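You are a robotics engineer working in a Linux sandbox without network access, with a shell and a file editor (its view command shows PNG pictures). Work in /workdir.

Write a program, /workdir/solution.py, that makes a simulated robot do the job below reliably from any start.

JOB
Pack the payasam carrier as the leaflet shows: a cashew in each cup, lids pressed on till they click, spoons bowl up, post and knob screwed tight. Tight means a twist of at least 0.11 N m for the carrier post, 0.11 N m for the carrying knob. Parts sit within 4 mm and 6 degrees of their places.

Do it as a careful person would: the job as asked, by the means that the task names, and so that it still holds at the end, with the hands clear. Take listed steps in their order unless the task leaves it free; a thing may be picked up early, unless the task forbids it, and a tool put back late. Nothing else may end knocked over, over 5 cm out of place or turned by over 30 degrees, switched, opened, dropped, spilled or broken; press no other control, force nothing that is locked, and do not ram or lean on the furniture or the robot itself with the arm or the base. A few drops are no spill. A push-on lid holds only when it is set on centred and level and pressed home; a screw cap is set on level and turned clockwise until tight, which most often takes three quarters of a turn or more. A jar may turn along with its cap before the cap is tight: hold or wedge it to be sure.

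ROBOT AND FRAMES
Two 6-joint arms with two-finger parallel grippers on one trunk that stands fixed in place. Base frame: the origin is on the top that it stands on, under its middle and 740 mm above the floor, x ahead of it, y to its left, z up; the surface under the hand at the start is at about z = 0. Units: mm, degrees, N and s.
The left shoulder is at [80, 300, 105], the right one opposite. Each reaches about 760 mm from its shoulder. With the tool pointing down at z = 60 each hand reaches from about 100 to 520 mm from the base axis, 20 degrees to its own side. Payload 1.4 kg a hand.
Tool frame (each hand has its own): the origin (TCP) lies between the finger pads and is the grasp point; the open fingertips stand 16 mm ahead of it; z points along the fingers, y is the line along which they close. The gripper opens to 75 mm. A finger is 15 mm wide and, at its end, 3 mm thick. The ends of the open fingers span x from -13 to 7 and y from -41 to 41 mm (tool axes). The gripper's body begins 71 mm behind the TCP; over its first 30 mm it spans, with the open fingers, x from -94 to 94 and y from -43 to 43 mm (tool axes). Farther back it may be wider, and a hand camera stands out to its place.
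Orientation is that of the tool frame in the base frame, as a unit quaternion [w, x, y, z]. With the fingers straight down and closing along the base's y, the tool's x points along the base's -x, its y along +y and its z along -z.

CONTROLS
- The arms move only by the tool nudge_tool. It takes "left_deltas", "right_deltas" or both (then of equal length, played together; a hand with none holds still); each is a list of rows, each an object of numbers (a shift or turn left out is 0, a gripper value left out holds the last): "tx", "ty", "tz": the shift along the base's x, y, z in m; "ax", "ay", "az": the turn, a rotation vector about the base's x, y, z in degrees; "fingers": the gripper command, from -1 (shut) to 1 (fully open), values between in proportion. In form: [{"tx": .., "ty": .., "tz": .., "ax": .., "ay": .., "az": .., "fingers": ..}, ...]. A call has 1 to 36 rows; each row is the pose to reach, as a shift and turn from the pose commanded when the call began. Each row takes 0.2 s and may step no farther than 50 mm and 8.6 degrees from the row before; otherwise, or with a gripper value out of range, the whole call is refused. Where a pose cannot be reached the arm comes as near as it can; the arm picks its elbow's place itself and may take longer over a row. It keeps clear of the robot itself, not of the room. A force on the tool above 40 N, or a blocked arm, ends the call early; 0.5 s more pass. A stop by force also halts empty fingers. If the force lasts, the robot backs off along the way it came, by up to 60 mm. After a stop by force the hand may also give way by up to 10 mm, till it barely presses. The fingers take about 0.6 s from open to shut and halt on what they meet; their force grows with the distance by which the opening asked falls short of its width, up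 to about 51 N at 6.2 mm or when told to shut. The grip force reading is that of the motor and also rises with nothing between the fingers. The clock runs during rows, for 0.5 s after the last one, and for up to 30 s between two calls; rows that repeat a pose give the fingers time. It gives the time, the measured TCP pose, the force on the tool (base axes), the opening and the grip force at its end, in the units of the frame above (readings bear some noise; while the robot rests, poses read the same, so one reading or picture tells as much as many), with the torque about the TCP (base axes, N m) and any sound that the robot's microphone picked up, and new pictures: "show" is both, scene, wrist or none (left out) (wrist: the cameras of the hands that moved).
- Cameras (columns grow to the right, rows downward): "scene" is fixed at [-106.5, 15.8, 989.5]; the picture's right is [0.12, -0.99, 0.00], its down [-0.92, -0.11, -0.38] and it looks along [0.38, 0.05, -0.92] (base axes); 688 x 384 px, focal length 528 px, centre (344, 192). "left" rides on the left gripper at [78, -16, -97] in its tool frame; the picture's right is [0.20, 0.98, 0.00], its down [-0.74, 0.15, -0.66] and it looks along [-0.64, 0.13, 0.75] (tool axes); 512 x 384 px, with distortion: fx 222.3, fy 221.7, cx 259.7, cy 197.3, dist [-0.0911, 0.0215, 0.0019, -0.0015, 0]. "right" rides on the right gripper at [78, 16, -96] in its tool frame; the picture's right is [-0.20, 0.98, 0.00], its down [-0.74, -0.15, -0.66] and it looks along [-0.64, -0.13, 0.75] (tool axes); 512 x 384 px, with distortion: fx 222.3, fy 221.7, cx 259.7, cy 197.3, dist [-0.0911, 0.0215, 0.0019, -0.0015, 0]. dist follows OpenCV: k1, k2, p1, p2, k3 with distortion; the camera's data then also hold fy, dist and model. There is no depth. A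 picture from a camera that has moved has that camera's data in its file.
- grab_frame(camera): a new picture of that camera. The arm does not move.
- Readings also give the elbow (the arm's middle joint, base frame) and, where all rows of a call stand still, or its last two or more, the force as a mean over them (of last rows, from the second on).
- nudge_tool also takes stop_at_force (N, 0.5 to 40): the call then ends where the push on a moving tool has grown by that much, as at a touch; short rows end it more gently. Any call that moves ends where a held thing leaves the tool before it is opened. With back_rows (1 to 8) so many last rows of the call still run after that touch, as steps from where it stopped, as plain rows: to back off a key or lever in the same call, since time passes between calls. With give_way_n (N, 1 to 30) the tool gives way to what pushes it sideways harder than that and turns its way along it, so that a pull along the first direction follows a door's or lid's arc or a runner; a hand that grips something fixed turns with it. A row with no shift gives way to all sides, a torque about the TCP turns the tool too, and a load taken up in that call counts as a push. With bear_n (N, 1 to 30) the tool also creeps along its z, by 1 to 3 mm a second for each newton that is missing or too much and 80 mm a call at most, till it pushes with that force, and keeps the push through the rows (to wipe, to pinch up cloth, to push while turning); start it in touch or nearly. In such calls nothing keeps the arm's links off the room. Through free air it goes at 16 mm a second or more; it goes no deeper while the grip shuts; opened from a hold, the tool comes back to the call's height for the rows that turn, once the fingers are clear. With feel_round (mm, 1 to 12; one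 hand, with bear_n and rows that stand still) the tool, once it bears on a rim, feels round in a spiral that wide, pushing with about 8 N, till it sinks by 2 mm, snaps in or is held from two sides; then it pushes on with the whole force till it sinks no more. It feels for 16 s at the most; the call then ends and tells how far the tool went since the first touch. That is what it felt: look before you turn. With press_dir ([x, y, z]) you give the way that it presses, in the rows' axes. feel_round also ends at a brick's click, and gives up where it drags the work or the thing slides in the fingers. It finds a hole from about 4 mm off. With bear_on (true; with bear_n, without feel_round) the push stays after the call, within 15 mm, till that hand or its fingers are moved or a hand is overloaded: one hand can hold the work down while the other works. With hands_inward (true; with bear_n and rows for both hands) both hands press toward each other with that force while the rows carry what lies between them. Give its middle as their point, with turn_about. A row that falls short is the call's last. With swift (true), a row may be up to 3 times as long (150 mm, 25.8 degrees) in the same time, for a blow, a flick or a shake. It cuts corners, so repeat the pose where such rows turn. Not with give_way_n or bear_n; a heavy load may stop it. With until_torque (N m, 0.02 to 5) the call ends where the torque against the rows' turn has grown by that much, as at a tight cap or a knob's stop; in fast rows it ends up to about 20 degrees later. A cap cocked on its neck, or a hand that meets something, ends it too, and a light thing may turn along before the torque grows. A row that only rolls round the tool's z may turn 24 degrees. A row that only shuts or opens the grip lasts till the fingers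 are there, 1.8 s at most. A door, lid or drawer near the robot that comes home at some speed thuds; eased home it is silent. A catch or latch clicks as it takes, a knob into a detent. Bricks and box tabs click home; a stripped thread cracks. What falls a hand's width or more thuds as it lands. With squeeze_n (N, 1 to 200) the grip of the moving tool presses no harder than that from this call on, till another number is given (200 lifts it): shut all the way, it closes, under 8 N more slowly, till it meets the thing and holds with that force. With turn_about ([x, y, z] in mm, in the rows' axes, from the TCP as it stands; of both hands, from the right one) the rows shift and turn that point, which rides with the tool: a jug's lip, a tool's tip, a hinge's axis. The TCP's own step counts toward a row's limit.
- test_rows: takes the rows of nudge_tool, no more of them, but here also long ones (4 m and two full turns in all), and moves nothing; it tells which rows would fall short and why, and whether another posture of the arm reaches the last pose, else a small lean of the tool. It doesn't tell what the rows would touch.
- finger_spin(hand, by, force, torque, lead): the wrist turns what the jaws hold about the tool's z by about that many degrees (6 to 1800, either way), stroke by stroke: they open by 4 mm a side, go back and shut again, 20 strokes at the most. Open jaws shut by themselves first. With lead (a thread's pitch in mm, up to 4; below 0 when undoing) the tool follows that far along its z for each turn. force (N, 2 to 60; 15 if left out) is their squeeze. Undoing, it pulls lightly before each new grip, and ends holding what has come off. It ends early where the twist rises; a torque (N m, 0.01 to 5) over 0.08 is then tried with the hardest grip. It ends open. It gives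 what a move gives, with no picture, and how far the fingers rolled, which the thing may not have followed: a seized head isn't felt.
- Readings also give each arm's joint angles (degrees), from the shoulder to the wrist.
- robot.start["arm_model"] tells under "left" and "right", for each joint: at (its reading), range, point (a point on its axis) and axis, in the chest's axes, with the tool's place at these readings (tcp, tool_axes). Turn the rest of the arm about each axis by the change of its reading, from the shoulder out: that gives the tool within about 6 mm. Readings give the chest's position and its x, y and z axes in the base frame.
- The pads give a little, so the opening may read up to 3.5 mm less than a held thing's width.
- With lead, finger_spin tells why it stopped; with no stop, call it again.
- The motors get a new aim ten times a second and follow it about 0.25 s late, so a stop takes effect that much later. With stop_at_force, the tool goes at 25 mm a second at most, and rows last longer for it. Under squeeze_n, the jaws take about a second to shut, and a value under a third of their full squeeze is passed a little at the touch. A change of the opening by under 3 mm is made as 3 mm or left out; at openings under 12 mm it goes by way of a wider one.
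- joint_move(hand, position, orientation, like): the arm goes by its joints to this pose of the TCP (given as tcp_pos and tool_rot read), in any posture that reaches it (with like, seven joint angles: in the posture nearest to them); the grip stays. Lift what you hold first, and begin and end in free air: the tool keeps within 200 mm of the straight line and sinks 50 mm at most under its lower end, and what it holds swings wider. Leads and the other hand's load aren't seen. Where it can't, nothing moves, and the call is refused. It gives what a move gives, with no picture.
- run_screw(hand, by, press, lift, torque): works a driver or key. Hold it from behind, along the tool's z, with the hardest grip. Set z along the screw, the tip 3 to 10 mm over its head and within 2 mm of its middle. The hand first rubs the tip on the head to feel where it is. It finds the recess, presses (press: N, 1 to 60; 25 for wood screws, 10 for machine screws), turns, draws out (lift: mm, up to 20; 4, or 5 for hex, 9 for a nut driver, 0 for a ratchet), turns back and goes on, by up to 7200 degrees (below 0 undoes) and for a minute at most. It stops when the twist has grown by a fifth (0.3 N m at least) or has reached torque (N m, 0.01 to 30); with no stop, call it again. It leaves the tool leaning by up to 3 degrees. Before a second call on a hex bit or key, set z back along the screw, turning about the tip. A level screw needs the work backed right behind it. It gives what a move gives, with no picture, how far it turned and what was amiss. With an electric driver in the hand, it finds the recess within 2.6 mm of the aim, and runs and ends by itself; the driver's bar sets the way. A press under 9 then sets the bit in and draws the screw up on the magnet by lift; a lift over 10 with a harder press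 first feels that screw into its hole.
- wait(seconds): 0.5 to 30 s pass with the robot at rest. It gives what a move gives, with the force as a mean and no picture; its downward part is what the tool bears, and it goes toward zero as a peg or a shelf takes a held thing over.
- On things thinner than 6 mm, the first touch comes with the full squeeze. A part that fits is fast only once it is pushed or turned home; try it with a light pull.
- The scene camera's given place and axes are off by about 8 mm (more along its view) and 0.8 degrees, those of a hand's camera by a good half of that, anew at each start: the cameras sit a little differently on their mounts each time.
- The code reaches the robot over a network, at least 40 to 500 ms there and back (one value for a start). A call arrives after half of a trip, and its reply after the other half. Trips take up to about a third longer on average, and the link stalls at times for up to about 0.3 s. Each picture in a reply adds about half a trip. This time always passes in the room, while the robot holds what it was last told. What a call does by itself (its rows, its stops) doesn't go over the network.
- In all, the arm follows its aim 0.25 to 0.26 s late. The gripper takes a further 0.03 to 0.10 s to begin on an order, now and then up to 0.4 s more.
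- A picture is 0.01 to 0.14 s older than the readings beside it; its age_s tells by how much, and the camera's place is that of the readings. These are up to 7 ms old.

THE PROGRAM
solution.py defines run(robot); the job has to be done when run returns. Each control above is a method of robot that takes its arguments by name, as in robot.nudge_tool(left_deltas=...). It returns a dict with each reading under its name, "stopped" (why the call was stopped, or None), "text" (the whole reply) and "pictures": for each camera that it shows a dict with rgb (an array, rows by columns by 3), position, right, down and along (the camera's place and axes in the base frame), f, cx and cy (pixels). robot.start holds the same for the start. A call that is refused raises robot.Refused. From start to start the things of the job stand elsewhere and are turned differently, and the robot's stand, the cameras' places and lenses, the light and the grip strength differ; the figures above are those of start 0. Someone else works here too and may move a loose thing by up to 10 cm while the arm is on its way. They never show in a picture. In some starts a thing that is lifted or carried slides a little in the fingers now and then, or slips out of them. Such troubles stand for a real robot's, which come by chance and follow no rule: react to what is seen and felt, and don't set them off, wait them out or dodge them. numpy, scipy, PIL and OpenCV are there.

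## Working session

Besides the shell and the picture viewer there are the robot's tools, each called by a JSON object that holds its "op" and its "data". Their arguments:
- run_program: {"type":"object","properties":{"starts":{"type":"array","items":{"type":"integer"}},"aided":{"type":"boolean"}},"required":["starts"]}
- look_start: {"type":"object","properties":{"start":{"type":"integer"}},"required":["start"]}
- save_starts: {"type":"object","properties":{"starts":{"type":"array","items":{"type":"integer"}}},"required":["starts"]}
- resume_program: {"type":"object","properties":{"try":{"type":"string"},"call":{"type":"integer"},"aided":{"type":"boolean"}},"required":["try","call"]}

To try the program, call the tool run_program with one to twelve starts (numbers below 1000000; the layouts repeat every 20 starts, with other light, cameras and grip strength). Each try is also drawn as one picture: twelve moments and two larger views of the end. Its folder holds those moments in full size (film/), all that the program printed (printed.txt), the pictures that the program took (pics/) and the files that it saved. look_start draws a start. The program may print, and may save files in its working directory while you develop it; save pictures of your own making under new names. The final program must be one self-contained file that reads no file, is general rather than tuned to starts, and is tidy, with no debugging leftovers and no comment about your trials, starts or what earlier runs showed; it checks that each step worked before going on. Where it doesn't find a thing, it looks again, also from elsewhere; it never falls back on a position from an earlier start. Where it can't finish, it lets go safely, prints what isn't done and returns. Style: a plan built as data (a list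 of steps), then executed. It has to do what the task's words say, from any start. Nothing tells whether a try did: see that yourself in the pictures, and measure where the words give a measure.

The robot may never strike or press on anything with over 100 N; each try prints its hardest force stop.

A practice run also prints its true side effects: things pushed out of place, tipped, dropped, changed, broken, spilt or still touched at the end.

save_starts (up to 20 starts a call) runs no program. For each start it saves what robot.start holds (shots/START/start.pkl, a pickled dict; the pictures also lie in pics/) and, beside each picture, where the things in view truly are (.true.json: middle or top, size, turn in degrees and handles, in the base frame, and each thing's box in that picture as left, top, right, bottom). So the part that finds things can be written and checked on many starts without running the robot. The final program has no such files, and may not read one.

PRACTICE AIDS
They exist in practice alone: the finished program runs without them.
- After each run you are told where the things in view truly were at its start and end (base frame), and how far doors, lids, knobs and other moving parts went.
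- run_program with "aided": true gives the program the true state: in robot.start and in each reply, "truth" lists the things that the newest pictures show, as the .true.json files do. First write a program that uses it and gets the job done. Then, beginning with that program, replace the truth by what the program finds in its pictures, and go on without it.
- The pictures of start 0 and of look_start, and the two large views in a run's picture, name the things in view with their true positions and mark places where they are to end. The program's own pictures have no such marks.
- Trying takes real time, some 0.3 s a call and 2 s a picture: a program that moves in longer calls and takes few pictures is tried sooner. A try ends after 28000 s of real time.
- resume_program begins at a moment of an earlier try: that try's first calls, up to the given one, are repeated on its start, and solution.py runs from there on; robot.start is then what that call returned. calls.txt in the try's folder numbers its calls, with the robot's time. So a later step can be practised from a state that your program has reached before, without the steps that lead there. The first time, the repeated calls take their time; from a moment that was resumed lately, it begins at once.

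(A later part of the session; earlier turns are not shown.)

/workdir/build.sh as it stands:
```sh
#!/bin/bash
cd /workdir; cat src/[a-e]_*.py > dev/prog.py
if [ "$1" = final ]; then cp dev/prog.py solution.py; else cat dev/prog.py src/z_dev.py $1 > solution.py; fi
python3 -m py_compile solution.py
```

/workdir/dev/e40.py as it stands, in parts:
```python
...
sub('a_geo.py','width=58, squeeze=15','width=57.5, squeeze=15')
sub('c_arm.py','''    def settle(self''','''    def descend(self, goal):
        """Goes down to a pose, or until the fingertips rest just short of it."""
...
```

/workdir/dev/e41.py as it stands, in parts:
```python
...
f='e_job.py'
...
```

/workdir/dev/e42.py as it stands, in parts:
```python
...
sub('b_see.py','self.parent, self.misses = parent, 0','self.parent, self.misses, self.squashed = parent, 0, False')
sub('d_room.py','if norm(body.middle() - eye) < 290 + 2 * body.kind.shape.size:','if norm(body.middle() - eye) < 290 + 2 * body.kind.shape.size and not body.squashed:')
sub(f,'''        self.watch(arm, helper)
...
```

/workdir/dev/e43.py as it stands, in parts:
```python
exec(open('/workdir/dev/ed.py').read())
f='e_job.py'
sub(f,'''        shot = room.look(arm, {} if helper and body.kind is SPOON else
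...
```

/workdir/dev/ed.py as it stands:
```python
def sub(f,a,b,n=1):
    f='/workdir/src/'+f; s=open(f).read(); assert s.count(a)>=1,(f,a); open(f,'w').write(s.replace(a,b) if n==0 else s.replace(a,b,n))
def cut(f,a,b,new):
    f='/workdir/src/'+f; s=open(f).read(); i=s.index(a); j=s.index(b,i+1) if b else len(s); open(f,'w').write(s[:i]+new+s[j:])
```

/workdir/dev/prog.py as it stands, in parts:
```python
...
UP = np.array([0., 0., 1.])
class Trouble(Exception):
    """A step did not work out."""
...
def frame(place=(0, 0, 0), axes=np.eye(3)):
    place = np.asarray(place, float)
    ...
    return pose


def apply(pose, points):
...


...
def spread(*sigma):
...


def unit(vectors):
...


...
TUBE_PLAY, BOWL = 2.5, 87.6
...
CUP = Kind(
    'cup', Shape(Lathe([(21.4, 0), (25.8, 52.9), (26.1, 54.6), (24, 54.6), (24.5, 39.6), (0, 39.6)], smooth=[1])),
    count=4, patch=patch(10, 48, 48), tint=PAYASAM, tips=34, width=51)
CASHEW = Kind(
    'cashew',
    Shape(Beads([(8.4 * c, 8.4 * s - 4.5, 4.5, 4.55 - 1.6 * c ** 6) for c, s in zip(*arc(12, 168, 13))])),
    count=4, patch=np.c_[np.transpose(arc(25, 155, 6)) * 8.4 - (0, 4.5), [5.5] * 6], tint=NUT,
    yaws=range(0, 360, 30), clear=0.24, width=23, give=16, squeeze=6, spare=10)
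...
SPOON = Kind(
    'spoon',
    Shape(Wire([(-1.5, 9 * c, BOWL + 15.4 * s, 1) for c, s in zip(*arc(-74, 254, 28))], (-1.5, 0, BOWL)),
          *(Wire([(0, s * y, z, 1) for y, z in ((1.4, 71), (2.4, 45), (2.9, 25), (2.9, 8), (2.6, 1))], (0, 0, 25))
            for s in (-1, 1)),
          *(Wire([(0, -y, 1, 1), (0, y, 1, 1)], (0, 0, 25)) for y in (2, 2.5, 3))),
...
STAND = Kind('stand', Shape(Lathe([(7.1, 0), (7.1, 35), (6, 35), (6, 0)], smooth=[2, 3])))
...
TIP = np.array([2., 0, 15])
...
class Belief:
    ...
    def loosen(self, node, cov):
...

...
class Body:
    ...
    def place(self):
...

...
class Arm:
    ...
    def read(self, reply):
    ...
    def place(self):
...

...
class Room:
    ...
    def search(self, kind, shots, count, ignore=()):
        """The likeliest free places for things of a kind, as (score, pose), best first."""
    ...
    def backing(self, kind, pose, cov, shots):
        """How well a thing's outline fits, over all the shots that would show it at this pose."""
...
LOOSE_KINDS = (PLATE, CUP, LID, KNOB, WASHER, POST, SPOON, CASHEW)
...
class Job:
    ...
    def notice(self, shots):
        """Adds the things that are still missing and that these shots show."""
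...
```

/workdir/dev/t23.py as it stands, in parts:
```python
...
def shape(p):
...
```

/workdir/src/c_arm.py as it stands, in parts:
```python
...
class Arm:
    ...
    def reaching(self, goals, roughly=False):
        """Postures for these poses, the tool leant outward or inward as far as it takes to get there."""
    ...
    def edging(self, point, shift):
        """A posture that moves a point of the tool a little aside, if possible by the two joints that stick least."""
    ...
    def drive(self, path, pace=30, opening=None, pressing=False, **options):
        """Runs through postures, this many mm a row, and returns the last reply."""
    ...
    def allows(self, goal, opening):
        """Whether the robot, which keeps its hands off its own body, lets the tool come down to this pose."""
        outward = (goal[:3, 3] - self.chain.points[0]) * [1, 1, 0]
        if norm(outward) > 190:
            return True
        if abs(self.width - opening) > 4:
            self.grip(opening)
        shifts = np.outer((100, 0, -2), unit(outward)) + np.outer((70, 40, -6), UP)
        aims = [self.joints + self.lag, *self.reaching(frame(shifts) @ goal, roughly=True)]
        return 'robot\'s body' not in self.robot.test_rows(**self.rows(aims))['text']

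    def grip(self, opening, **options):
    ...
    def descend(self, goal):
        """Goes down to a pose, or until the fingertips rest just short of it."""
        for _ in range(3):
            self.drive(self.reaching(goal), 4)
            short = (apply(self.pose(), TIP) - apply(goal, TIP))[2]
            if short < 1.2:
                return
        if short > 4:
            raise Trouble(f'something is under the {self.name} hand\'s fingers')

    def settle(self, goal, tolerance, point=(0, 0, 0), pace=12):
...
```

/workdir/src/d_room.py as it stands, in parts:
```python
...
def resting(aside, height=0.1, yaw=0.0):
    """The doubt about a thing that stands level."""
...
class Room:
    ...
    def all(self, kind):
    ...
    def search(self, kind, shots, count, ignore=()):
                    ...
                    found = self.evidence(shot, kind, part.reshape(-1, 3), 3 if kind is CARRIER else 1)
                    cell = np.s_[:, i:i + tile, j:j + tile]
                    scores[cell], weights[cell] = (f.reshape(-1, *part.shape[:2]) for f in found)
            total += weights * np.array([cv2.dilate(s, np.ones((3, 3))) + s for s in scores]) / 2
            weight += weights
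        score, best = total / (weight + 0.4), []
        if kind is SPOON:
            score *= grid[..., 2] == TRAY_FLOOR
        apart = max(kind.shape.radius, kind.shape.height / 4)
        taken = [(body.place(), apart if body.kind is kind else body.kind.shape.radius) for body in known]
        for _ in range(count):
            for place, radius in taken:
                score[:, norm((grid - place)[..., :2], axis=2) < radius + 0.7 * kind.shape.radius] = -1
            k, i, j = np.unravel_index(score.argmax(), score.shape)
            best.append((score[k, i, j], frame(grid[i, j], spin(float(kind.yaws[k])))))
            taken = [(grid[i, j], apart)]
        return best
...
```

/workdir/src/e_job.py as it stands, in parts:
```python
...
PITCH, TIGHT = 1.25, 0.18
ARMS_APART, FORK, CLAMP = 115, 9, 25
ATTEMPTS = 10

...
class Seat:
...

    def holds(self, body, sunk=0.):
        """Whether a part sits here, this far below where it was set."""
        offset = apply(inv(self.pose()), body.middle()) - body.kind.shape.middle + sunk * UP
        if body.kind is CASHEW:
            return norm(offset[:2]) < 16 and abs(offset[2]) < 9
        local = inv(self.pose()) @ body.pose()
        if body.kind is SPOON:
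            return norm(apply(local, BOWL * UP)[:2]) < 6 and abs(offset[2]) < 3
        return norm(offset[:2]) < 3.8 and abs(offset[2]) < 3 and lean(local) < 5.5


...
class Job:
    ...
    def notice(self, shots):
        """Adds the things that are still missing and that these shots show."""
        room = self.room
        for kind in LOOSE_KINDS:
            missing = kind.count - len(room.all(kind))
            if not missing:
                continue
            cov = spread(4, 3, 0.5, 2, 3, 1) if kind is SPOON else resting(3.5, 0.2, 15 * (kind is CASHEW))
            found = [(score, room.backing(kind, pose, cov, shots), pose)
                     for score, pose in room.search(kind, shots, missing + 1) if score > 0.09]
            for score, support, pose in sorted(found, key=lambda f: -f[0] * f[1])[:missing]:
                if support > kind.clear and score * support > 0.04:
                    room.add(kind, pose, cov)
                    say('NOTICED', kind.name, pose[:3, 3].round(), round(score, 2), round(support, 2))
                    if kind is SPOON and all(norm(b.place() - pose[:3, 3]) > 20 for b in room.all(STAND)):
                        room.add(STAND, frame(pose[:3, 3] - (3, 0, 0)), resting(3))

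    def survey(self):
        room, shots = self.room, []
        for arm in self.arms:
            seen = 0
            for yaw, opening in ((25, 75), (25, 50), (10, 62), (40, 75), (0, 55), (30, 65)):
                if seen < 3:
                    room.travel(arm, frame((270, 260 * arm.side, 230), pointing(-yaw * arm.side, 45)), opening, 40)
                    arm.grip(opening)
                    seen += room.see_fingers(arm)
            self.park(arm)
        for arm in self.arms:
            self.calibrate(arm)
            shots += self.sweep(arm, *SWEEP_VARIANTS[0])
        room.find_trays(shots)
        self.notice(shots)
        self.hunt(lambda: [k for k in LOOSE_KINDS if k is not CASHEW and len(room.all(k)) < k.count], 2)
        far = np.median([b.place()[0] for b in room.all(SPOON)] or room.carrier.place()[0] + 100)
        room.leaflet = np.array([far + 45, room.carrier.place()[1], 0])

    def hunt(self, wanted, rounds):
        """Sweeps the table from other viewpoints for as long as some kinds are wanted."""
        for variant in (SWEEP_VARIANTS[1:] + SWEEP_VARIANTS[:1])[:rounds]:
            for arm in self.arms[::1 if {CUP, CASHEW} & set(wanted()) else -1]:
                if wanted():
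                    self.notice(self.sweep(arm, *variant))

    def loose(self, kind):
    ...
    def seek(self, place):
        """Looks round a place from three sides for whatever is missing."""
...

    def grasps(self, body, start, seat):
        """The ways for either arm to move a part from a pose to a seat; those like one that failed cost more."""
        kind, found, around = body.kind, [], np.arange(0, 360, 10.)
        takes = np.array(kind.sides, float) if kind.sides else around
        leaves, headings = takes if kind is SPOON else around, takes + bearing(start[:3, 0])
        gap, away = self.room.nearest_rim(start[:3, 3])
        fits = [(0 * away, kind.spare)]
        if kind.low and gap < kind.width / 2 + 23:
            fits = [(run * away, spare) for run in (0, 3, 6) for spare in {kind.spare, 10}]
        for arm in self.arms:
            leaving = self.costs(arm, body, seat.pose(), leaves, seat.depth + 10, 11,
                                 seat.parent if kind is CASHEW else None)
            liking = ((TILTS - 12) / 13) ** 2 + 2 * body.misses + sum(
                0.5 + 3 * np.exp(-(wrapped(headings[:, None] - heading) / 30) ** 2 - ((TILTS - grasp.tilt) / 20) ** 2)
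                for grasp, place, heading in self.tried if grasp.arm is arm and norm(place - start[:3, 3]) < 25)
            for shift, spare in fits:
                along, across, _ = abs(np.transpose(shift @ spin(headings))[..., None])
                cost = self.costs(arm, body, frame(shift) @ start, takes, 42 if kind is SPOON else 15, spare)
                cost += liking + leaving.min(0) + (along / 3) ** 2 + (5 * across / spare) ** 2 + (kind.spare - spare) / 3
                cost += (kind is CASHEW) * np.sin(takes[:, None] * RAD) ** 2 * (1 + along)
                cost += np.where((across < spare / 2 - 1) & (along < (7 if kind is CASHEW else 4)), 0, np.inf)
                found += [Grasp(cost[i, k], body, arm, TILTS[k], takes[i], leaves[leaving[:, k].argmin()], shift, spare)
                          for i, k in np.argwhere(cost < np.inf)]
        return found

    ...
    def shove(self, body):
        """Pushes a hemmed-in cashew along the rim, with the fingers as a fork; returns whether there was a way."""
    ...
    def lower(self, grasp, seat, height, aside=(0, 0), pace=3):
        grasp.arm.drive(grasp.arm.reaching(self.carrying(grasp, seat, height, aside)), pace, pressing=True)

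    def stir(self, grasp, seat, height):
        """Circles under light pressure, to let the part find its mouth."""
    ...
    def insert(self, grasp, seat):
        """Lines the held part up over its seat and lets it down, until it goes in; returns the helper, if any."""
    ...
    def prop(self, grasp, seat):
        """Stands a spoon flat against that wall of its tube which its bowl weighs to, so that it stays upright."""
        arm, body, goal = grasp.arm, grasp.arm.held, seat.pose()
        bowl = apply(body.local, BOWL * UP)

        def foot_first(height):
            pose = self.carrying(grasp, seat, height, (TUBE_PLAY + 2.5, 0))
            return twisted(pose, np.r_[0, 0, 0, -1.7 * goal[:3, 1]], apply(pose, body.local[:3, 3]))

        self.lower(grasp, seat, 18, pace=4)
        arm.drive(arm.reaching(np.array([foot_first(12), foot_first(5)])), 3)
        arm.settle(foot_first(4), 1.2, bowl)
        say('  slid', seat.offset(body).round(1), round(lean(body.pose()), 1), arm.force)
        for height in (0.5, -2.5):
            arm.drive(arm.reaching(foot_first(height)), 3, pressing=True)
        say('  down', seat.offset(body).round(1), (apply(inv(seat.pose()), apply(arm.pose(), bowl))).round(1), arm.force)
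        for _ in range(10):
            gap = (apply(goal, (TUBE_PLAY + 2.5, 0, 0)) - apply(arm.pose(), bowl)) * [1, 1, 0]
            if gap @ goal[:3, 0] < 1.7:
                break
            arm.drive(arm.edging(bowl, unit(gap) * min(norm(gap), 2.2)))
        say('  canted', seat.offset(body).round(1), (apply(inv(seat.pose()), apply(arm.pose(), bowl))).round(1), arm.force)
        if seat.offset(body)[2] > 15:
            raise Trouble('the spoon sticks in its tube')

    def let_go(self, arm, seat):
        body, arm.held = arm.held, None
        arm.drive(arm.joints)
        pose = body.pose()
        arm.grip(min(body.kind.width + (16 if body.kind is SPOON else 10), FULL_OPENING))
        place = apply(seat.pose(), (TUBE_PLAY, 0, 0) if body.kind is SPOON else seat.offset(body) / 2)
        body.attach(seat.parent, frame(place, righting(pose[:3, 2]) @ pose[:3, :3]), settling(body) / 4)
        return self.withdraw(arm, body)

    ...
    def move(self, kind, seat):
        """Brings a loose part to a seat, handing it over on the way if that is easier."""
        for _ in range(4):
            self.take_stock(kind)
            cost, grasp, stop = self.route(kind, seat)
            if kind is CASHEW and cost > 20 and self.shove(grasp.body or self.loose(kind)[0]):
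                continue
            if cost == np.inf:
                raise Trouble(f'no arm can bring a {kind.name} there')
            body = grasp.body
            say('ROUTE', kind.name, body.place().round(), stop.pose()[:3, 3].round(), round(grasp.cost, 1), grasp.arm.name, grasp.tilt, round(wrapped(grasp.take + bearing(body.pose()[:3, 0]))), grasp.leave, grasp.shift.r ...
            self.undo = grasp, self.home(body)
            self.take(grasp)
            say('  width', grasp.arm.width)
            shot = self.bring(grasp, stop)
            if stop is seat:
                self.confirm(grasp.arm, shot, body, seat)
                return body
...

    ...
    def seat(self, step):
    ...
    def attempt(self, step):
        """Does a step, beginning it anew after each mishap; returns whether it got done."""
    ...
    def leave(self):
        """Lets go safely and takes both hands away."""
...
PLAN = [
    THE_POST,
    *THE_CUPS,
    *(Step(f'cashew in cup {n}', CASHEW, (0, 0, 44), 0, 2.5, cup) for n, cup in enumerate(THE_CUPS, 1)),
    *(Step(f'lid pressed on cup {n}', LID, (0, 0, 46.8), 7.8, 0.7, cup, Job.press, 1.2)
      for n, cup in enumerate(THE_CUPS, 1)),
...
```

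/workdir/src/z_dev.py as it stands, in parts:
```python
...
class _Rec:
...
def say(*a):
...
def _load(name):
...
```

```bash
cd /workdir; export OMP_NUM_THREADS=1; cat > dev/t46.py <<'E'
import sys
exec(open('/workdir/dev/rp3.py').read())
class _R: start=None; Refused=Exception
REC=_Rec(_R())
def grab(): pass
for run in sys.argv[1:]:
    job, shots, tr = _load(f'/tmp/rp/sv_{run}.pkl'); room = job.room; del job.notice
    keep = LOOSE_KINDS; LOOSE_KINDS = keep[:-2]; job.notice(shots); LOOSE_KINDS = keep
    car = [t for t in tr if 'carrier base' in t['name']][0]['centre']; off = room.carrier.place()[:2] - car[:2]
    T = np.array([t['centre'][:2] for t in tr if 'spoon' in t['name']]) + off
    cov = spread(4, 3, 0.5, 2, 3, 1); out = []
    for score, pose in room.search(SPOON, shots, 6):
        t = T[norm(T - pose[:2, 3], axis=1).argmin()]; d = pose[:2, 3] - t
        if norm(d) > 5:
            out.append(f"{d.round() if norm(d) < 25 else 'X%s' % pose[:2,3].round()} {score:.2f} " + ' '.join(f"{room.backing(SPOON, frame((dx, -dx * 0.25, 0)) @ pose, cov / 2, shots):.2f}" for dx in (-10, -5, 0, 5, 10, 15)))
    print(run[4:], ' | '.join(out), flush=True)
E
(python3 dev/t46.py 040_start73 040_start69 040_start72 > /tmp/a.txt & python3 dev/t46.py 039_start42 039_start46 039_start47 039_start50 > /tmp/b.txt; wait); cat /tmp/a.txt /tmp/b.txt
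```

```text
start73 X[ 208. -262.] 0.18 0.13 0.22 0.23 0.22 0.20 0.21 | [-10.   2.] 0.16 0.31 0.35 0.39 0.38 0.38 0.37 | [-12.   2.] 0.14 0.29 0.35 0.37 0.37 0.40 0.37 | X[ 208. -226.] 0.14 0.14 0.13 0.14 0.21 0.29 0.22
start69 [-10.   3.] 0.21 0.36 0.39 0.43 0.43 0.44 0.43 | X[ 208. -408.] 0.17 0.15 0.18 0.19 0.17 0.19 0.17 | [22. -9.] 0.11 0.35 0.32 0.33 0.29 0.29 0.31
start72 [-10.   4.] 0.19 0.32 0.37 0.37 0.39 0.39 0.41 | X[ 208. -262.] 0.11 0.14 0.21 0.22 0.24 0.22 0.17 | X[ 212. -100.] 0.09 0.12 0.13 0.12 0.10 0.11 0.13
start42 [-8.  3.] 0.20 0.33 0.35 0.34 0.37 0.34 0.37 | X[ 202. -252.] 0.17 0.16 0.16 0.20 0.20 0.19 0.14 | X[210. 406.] 0.12 0.16 0.20 0.22 0.25 0.27 0.23
start46 X[ 204. -262.] 0.21 0.14 0.14 0.22 0.25 0.22 0.16 | [-10.   4.] 0.16 0.34 0.37 0.38 0.40 0.42 0.43 | X[ 208. -228.] 0.15 0.13 0.16 0.14 0.15 0.17 0.16
start47 [-10.   1.] 0.17 0.36 0.39 0.41 0.38 0.39 0.38 | X[ 210. -260.] 0.12 0.18 0.14 0.22 0.23 0.16 0.13 | X[ 210. -226.] 0.09 0.12 0.12 0.20 0.23 0.24 0.20
start50 [-10.   3.] 0.18 0.30 0.38 0.38 0.40 0.38 0.35 | X[ 208. -266.] 0.09 0.20 0.29 0.26 0.29 0.30 0.17 | X[440. 198.] 0.08 0.11 0.09 0.11 0.13 0.14 0.15
```

```bash
cd /workdir; rm -f /tmp/rp/sv_*; cat > /tmp/e1.py <<'E'
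import sys; sys.path.insert(0,'/workdir/dev')
from ed import *
sub('e_job.py', '''room.search(kind, shots, missing + 1) if score > 0.09]
            for score, support, pose in sorted(found, key=lambda f: -f[0] * f[1])[:missing]:''',
'''room.search(kind, shots, missing + 3) if score > 0.09]
            for score, support, pose in sorted(found, key=lambda f: -f[0] * f[1] ** 2)[:missing]:''')
sub('d_room.py', "kind.shape.height / 4)", "kind.shape.height / 3)")
sub('e_job.py', '''        self.notice(shots)
        self.hunt(lambda''', '''        self.notice(shots)
        self.recount_spoons()
        self.hunt(lambda''')
sub('e_job.py', '''    def hunt(self, wanted, rounds):''', '''    def recount_spoons(self):
        """Spoons are so thin that their first sighting only tells where to look for them from close by."""
        places = [body.place() for body in self.room.all(SPOON)]
        self.room.bodies = [body for body in self.room.bodies if body.kind not in (SPOON, STAND)]
        if places:
            self.seek(np.median(places, 0))

    def hunt(self, wanted, rounds):''')
sub('c_arm.py', "np.outer((100, 0, -2), unit(outward)) + np.outer((70, 40, -6), UP)", "np.outer((100, -5, -5), unit(outward)) + np.outer((70, 35, -6), UP)")
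sub('e_job.py', '''            if kind is CASHEW and cost > 20 and self.shove(grasp.body or self.loose(kind)[0]):
                continue
''', '''            body = grasp.body or self.loose(kind)[0]
            if kind is CASHEW and (cost > 20 or len(self.failures(body.place())) > 1) and self.shove(body):
                continue
''')
sub('e_job.py', '''            body = grasp.body
            say('ROUTE''', '''            say('ROUTE''')
sub('e_job.py', '''                for grasp, place, heading in self.tried if grasp.arm is arm and norm(place - start[:3, 3]) < 25)''',
'''                for grasp, heading in self.failures(start[:3, 3]) if grasp.arm is arm)''')
sub('e_job.py', '''    def grasps(self, body, start, seat):''', '''    def failures(self, near):
        """The grasps, with their headings, that this step has already tried at a place."""
        return [(grasp, heading) for grasp, place, heading in self.tried if norm(place - near) < 25]

    def grasps(self, body, start, seat):''')
sub('e_job.py', "ATTEMPTS = 10", "ATTEMPTS = 12")
sub('e_job.py', '''    def holds(self, body, sunk=0.):''', '''    def jostle(self):
        """Allows for the hand having pushed the seat aside, if that is a cup with play in its ring."""
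        if self.parent and self.parent.kind is CUP:
            self.parent.belief.loosen(self.parent, resting(0.8))

    def holds(self, body, sunk=0.):''')
sub('e_job.py', '''height, aside)), pace, pressing=True)
''', '''height, aside)), pace, pressing=True)
        seat.jostle()
''')
sub('e_job.py', '''        place = apply(seat.pose(), (TUBE_PLAY, 0, 0) if''', '''        seat.jostle()
        place = apply(seat.pose(), (TUBE_PLAY, 0, 0) if''')
cut('e_job.py', "        for _ in range(10):\n            gap = (apply(goal", "        say('  canted'", '''        arm.grip(0, squeeze_n=LIGHT)
        say('  eased', (apply(inv(seat.pose()), apply(arm.pose(), bowl))).round(1), arm.force, arm.width)
        for _ in range(10):
            x, y, _ = apply(inv(goal) @ arm.pose(), bowl)
            if x > TUBE_PLAY + 0.8:
                break
            arm.drive(arm.edging(bowl, goal[:3, :3] @ (min(TUBE_PLAY + 1.7 - x, 1.5), -y / 2, 0)))
''')
sub('e_job.py', "ARMS_APART, FORK, CLAMP = 115, 9, 25", "ARMS_APART, FORK, CLAMP, LIGHT = 115, 9, 25, 3")
sub('c_arm.py', '''        for _ in range(3):
            self.drive(self.reaching(goal), 4)
            short = (apply(self.pose(), TIP) - apply(goal, TIP))[2]
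            if short < 1.2:
                return
        if short > 4:
            raise Trouble(f'something is under the {self.name} hand\\'s fingers')
''', '''        for most in (np.inf, 6, 4):
            self.drive(self.reaching(goal), 4)
            short = (apply(self.pose(), TIP) - apply(goal, TIP))[2]
            if short < 1.2:
                return
            if short > most:
                raise Trouble(f'something is under the {self.name} hand\\'s fingers')
''')
E
python3 /tmp/e1.py; cat > dev/x10.py <<'E'
def experiment(robot):
    job = Job(robot); job.survey(); globals()["ATTEMPTS"] = 3
    say('SPOONS', [b.place().round() for b in job.room.all(SPOON)], job.room.carrier.place().round(1))
    for step in PLAN[16:]: job.attempt(step)
    for step in PLAN[16:]:
        job.packed.pop(step, None)
        job.attempt(step)
    job.leave()
E
./build.sh dev/x10.py
```

```text
(no output)
```

{"op": "run_program", "data": {"starts": [73,76,74,46,48,42], "aided": true}}

```text
start 73: the program ran to its end; ended at 548 s after 490 calls; force stops 0; side effects: none; picture: runs/041_start73/film.png
truly, at the start (base frame, mm): carrier base middle [315.0, 20.0, 22.0], turned -90.0 degrees; payasam cup middle [293.0, 216.0, 32.0], turned 37.0 degrees; payasam spoon middle [414.0, -140.0, 56.0], turned -90.0 degrees; payasam cup middle [283.0, 310.0, 32.0], turned -38.0 degrees; payasam spoon middle [414.0, -190.0, 56.0], turned -90.0 degrees; payasam cup middle [405.0, 196.0, 32.0], turned -100.0 degrees; fried cashew middle [361.0, 385.0, 9.0], turned 1.0 degrees; payasam spoon middle [414.0, -240.0, 56.0], turned -90.0 degrees; payasam cup middle [414.0, 313.0, 32.0], turned -82.0 degrees; fried cashew middle [368.0, 257.0, 9.0],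 turned -94.0 degrees; payasam spoon middle [414.0, -290.0, 56.0], turned -90.0 degrees; keeper plate middle [265.0, -333.0, 10.0], turned 90.0 degrees; thick washer middle [350.0, -298.0, 8.0], turned 90.0 degrees; cup lid middle [253.0, -145.0, 10.0], turned 90.0 degrees; cup lid middle [253.0, -230.0, 10.0], turned 90.0 degrees; cup lid middle [337.0, -145.0, 10.0], turned 90.0 degrees
truly, at the end (base frame, mm): carrier base middle [315.0, 20.0, 22.0], turned -90.0 degrees; payasam cup middle [293.0, 216.0, 32.0], turned 37.0 degrees; payasam spoon middle [239.0, 20.0, 59.0], turned -90.0 degrees; payasam cup middle [283.0, 310.0, 32.0], turned -38.0 degrees; payasam spoon middle [318.0, -58.0, 59.0], turned -90.0 degrees; payasam cup middle [405.0, 196.0, 32.0], turned -100.0 degrees; payasam spoon middle [317.0, 98.0, 59.0], turned -89.0 degrees; payasam cup middle [414.0, 313.0, 32.0], turned -82.0 degrees; payasam spoon middle [396.0, 20.0, 59.0], turned -92.0 degrees; keeper plate middle [265.0, -333.0, 10.0], turned 90.0 degrees; thick washer middle [350.0, -298.0, 8.0], turned 90.0 degrees; cup lid middle [253.0, -145.0, 10.0], turned 90.0 degrees; cup lid middle [253.0, -230.0, 10.0], turned 90.0 degrees; cup lid middle [337.0, -145.0, 10.0], turned 90.0 degrees; cup lid middle [337.0, -230.0, 10.0], turned 90.0 degrees; carrier post middle [413.0, -350.0, 50.0], turned 90.0 degrees
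spoon in tube 4: the spoon is not where it was
spoon in tube 4: the spoon is not where it was
spoon in tube 4: the spoon is not where it was
spoon in tube 4: the spoon is not where it was
real 521 cpu 40

start 76: the program ran to its end; ended at 657 s after 488 calls; force stops 0; side effects: none; picture: runs/041_start76/film.png
truly, at the start (base frame, mm): carrier base middle [273.0, 25.0, 22.0], turned -88.0 degrees; payasam cup middle [215.0, 190.0, 32.0], turned 90.0 degrees; fried cashew middle [197.0, 375.0, 9.0], turned 90.0 degrees; payasam spoon middle [359.0, -144.0, 56.0], turned -93.0 degrees; payasam cup middle [257.0, 326.0, 32.0], turned -142.0 degrees; fried cashew middle [144.0, 359.0, 5.0], turned -78.0 degrees; payasam spoon middle [356.0, -194.0, 56.0], turned -93.0 degrees; payasam cup middle [296.0, 171.0, 32.0], turned 0.0 degrees; fried cashew middle [379.0, 193.0, 9.0], turned -169.0 degrees; payasam spoon middle [354.0, -244.0, 56.0], turned -93.0 degrees; payasam cup middle [303.0, 240.0, 32.0], turned -83.0 degrees; fried cashew middle [323.0, 401.0, 9.0], turned -2.0 degrees; payasam spoon middle [351.0, -294.0, 56.0], turned -93.0 degrees; keeper plate middle [200.0, -329.0, 10.0], turned 87.0 degrees; thick washer middle [287.0, -298.0, 8.0], turned 87.0 degrees; cup lid middle [198.0, -140.0, 10.0], turned 87.0 degrees
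truly, at the end (base frame, mm): carrier base middle [273.0, 25.0, 22.0], turned -88.0 degrees; payasam cup middle [215.0, 190.0, 32.0], turned 90.0 degrees; fried cashew middle [197.0, 375.0, 9.0], turned 90.0 degrees; payasam spoon middle [278.0, -53.0, 59.0], turned -88.0 degrees; payasam cup middle [257.0, 326.0, 32.0], turned -142.0 degrees; fried cashew middle [144.0, 359.0, 5.0], turned -78.0 degrees; payasam spoon middle [197.0, 22.0, 59.0], turned -83.0 degrees; payasam cup middle [296.0, 171.0, 32.0], turned 0.0 degrees; fried cashew middle [379.0, 193.0, 9.0], turned -169.0 degrees; payasam spoon middle [274.0, 103.0, 59.0], turned -82.0 degrees; payasam cup middle [303.0, 240.0, 32.0], turned -83.0 degrees; payasam spoon middle [355.0, 28.0, 59.0], turned -86.0 degrees; keeper plate middle [200.0, -329.0, 10.0], turned 87.0 degrees; thick washer middle [287.0, -298.0, 8.0], turned 87.0 degrees; cup lid middle [198.0, -140.0, 10.0], turned 87.0 degrees; cup lid middle [193.0, -225.0, 10.0], turned 87.0 degrees
spoon in tube 4: the spoon does not sit right
real 641 cpu 40

start 74: the program ran to its end; ended at 618 s after 495 calls; force stops 0; side effects: none; picture: runs/041_start74/film.png
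truly, at the start (base frame, mm): carrier base middle [324.0, 64.0, 22.0], turned -89.0 degrees; payasam cup middle [243.0, 244.0, 32.0], turned -15.0 degrees; fried cashew middle [247.0, 425.0, 9.0], turned 90.0 degrees; payasam spoon middle [414.0, -90.0, 56.0], turned -90.0 degrees; payasam cup middle [265.0, 330.0, 32.0], turned 90.0 degrees; fried cashew middle [289.0, 385.0, 9.0], turned 32.0 degrees; payasam spoon middle [414.0, -140.0, 56.0], turned -90.0 degrees; payasam cup middle [357.0, 218.0, 32.0], turned 133.0 degrees; fried cashew middle [426.0, 295.0, 9.0], turned 93.0 degrees; payasam spoon middle [414.0, -190.0, 56.0], turned -90.0 degrees; payasam cup middle [375.0, 330.0, 32.0], turned 90.0 degrees; fried cashew middle [351.0, 452.0, 9.0], turned 141.0 degrees; payasam spoon middle [414.0, -240.0, 56.0], turned -90.0 degrees; keeper plate middle [265.0, -283.0, 10.0], turned 90.0 degrees; thick washer middle [350.0, -248.0, 8.0], turned 90.0 degrees; cup lid middle [253.0, -95.0, 10.0], turned 90.0 degrees
truly, at the end (base frame, mm): carrier base middle [324.0, 64.0, 22.0], turned -89.0 degrees; payasam cup middle [243.0, 244.0, 32.0], turned -15.0 degrees; fried cashew middle [247.0, 425.0, 9.0], turned 90.0 degrees; payasam spoon middle [328.0, -14.0, 59.0], turned -89.0 degrees; payasam cup middle [265.0, 330.0, 32.0], turned 90.0 degrees; payasam spoon middle [248.0, 62.0, 59.0], turned -91.0 degrees; payasam cup middle [357.0, 218.0, 32.0], turned 133.0 degrees; fried cashew middle [426.0, 295.0, 9.0], turned 93.0 degrees; payasam spoon middle [324.0, 141.0, 59.0], turned -86.0 degrees; payasam cup middle [375.0, 330.0, 32.0], turned 90.0 degrees; fried cashew middle [351.0, 452.0, 9.0], turned 141.0 degrees; payasam spoon middle [404.0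, 66.0, 59.0], turned -91.0 degrees; keeper plate middle [265.0, -283.0, 10.0], turned 90.0 degrees; thick washer middle [350.0, -248.0, 8.0], turned 90.0 degrees; cup lid middle [253.0, -180.0, 10.0], turned 90.0 degrees; cup lid middle [337.0, -95.0, 10.0], turned 90.0 degrees
spoon in tube 4: the spoon does not sit right
real 596 cpu 39

start 46: the program ran to its end; ended at 749 s after 622 calls; force stops 0; side effects: none; picture: runs/041_start46/film.png
truly, at the start (base frame, mm): carrier base middle [328.0, 24.0, 22.0], turned -92.0 degrees; payasam cup middle [265.0, 190.0, 32.0], turned 90.0 degrees; payasam spoon middle [414.0, -140.0, 56.0], turned -90.0 degrees; payasam cup middle [299.0, 264.0, 32.0], turned -161.0 degrees; fried cashew middle [326.0, 340.0, 9.0], turned 7.0 degrees; payasam spoon middle [414.0, -190.0, 56.0], turned -90.0 degrees; payasam cup middle [401.0, 183.0, 32.0], turned 158.0 degrees; payasam spoon middle [414.0, -240.0, 56.0], turned -90.0 degrees; payasam cup middle [412.0, 267.0, 32.0], turned 9.0 degrees; fried cashew middle [287.0, 402.0, 9.0], turned -98.0 degrees; payasam spoon middle [414.0, -290.0, 56.0], turned -90.0 degrees; keeper plate middle [265.0, -333.0, 10.0], turned 90.0 degrees; thick washer middle [350.0, -298.0, 8.0], turned 90.0 degrees; cup lid middle [253.0, -145.0, 10.0], turned 90.0 degrees; cup lid middle [253.0, -230.0, 10.0], turned 90.0 degrees; cup lid middle [337.0, -145.0, 10.0], turned 90.0 degrees
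truly, at the end (base frame, mm): carrier base middle [328.0, 24.0, 22.0], turned -92.0 degrees; payasam cup middle [294.0, 182.0, 32.0], turned 91.0 degrees; payasam spoon middle [252.0, 26.0, 59.0], turned -93.0 degrees; payasam cup middle [299.0, 264.0, 32.0], turned -161.0 degrees; payasam spoon middle [329.0, -54.0, 59.0], turned -92.0 degrees; payasam cup middle [401.0, 183.0, 32.0], turned 158.0 degrees; payasam spoon middle [334.0, 102.0, 59.0], turned -94.0 degrees; payasam cup middle [412.0, 267.0, 32.0], turned 9.0 degrees; payasam spoon middle [408.0, 21.0, 59.0], turned -92.0 degrees; keeper plate middle [265.0, -333.0, 10.0], turned 90.0 degrees; thick washer middle [350.0, -298.0, 8.0], turned 90.0 degrees; cup lid middle [253.0, -145.0, 10.0], turned 90.0 degrees; cup lid middle [253.0, -230.0, 10.0], turned 90.0 degrees; cup lid middle [337.0, -145.0, 10.0], turned 90.0 degrees; cup lid middle [337.0, -230.0, 10.0], turned 90.0 degrees; carrier post middle [413.0, -350.0, 50.0], turned 90.0 degrees
spoon in tube 1: the spoon does not sit right
spoon in tube 3: the fingers closed to 0.0 mm on the spoon
spoon in tube 2: the spoon does not sit right
real 717 cpu 45

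start 48: the program ran to its end; ended at 543 s after 458 calls; force stops 0; side effects: none; picture: runs/041_start48/film.png
truly, at the start (base frame, mm): carrier base middle [315.0, 120.0, 22.0], turned -90.0 degrees; payasam cup middle [277.0, 320.0, 32.0], turned -74.0 degrees; fried cashew middle [247.0, 475.0, 9.0], turned 90.0 degrees; payasam spoon middle [414.0, -40.0, 56.0], turned -90.0 degrees; payasam cup middle [276.0, 403.0, 32.0], turned -81.0 degrees; fried cashew middle [288.0, 460.0, 9.0], turned 96.0 degrees; payasam spoon middle [414.0, -90.0, 56.0], turned -90.0 degrees; payasam cup middle [392.0, 288.0, 32.0], turned 180.0 degrees; fried cashew middle [190.0, 466.0, 5.0], turned -87.0 degrees; payasam spoon middle [414.0, -140.0, 56.0], turned -90.0 degrees; payasam cup middle [375.0, 380.0, 32.0], turned 90.0 degrees; fried cashew middle [338.0, 257.0, 9.0], turned 32.0 degrees; payasam spoon middle [414.0, -190.0, 56.0], turned -90.0 degrees; keeper plate middle [265.0, -233.0, 10.0], turned 90.0 degrees; thick washer middle [191.0, -58.0, 4.0], turned -127.0 degrees; cup lid middle [253.0, -45.0, 10.0], turned 90.0 degrees
truly, at the end (base frame, mm): carrier base middle [315.0, 120.0, 22.0], turned -90.0 degrees; payasam cup middle [277.0, 320.0, 32.0], turned -74.0 degrees; fried cashew middle [247.0, 475.0, 9.0], turned 90.0 degrees; payasam spoon middle [395.0, 120.0, 59.0], turned -91.0 degrees; payasam cup middle [276.0, 403.0, 32.0], turned -81.0 degrees; fried cashew middle [288.0, 460.0, 9.0], turned 96.0 degrees; payasam spoon middle [317.0, 198.0, 59.0], turned -89.0 degrees; payasam cup middle [392.0, 288.0, 32.0], turned 180.0 degrees; fried cashew middle [190.0, 466.0, 5.0], turned -87.0 degrees; payasam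 spoon middle [318.0, 42.0, 59.0], turned -90.0 degrees; payasam cup middle [375.0, 380.0, 32.0], turned 90.0 degrees; fried cashew middle [338.0, 257.0, 9.0], turned 32.0 degrees; payasam spoon middle [240.0, 120.0, 59.0], turned -93.0 degrees; keeper plate middle [265.0, -233.0, 10.0], turned 90.0 degrees; cup lid middle [253.0, -45.0, 10.0], turned 90.0 degrees; cup lid middle [253.0, -130.0, 10.0], turned 90.0 degrees
spoon in tube 3: the spoon does not sit right
real 540 cpu 38

start 42: the program ran to its end; ended at 757 s after 598 calls; force stops 0; side effects: none; picture: runs/041_start42/film.png
truly, at the start (base frame, mm): carrier base middle [334.0, 74.0, 22.0], turned -175.0 degrees; payasam cup middle [233.0, 242.0, 32.0], turned 11.0 degrees; fried cashew middle [247.0, 425.0, 9.0], turned 90.0 degrees; payasam spoon middle [408.0, -93.0, 56.0], turned -90.0 degrees; payasam cup middle [269.0, 353.0, 32.0], turned -98.0 degrees; fried cashew middle [350.0, 425.0, 9.0], turned 102.0 degrees; payasam spoon middle [408.0, -143.0, 56.0], turned -90.0 degrees; payasam cup middle [392.0, 252.0, 32.0], turned 66.0 degrees; fried cashew middle [316.0, 292.0, 9.0], turned -118.0 degrees; payasam spoon middle [409.0, -193.0, 56.0], turned -90.0 degrees; payasam cup middle [375.0, 330.0, 32.0], turned 90.0 degrees; fried cashew middle [424.0, 392.0, 9.0], turned -53.0 degrees; payasam spoon middle [409.0, -243.0, 56.0], turned -90.0 degrees; keeper plate middle [260.0, -287.0, 10.0], turned 90.0 degrees; thick washer middle [368.0, -256.0, 8.0], turned 154.0 degrees; cup lid middle [247.0, -99.0, 10.0], turned 90.0 degrees
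truly, at the end (base frame, mm): carrier base middle [334.0, 74.0, 22.0], turned -175.0 degrees; payasam cup middle [233.0, 242.0, 32.0], turned 11.0 degrees; fried cashew middle [247.0, 425.0, 9.0], turned 90.0 degrees; payasam spoon middle [343.0, -4.0, 59.0], turned -85.0 degrees; payasam cup middle [269.0, 353.0, 32.0], turned -98.0 degrees; payasam spoon middle [260.0, 68.0, 59.0], turned -84.0 degrees; payasam cup middle [392.0, 252.0, 32.0], turned 66.0 degrees; fried cashew middle [316.0, 292.0, 9.0], turned -118.0 degrees; payasam spoon middle [330.0, 152.0, 59.0], turned -82.0 degrees; payasam cup middle [375.0, 330.0, 32.0], turned 90.0 degrees; payasam spoon middle [415.0, 80.0, 59.0], turned -94.0 degrees; keeper plate middle [260.0, -287.0, 10.0], turned 90.0 degrees; thick washer middle [368.0, -256.0, 8.0], turned 154.0 degrees; cup lid middle [247.0, -99.0, 10.0], turned 90.0 degrees; cup lid middle [248.0, -184.0, 10.0], turned 90.0 degrees; cup lid middle [331.0, -99.0, 10.0], turned 90.0 degrees
spoon in tube 1: the spoon does not sit right
spoon in tube 2: something is in the right hand's way
spoon in tube 4: the spoon does not sit right
real 738 cpu 47
```

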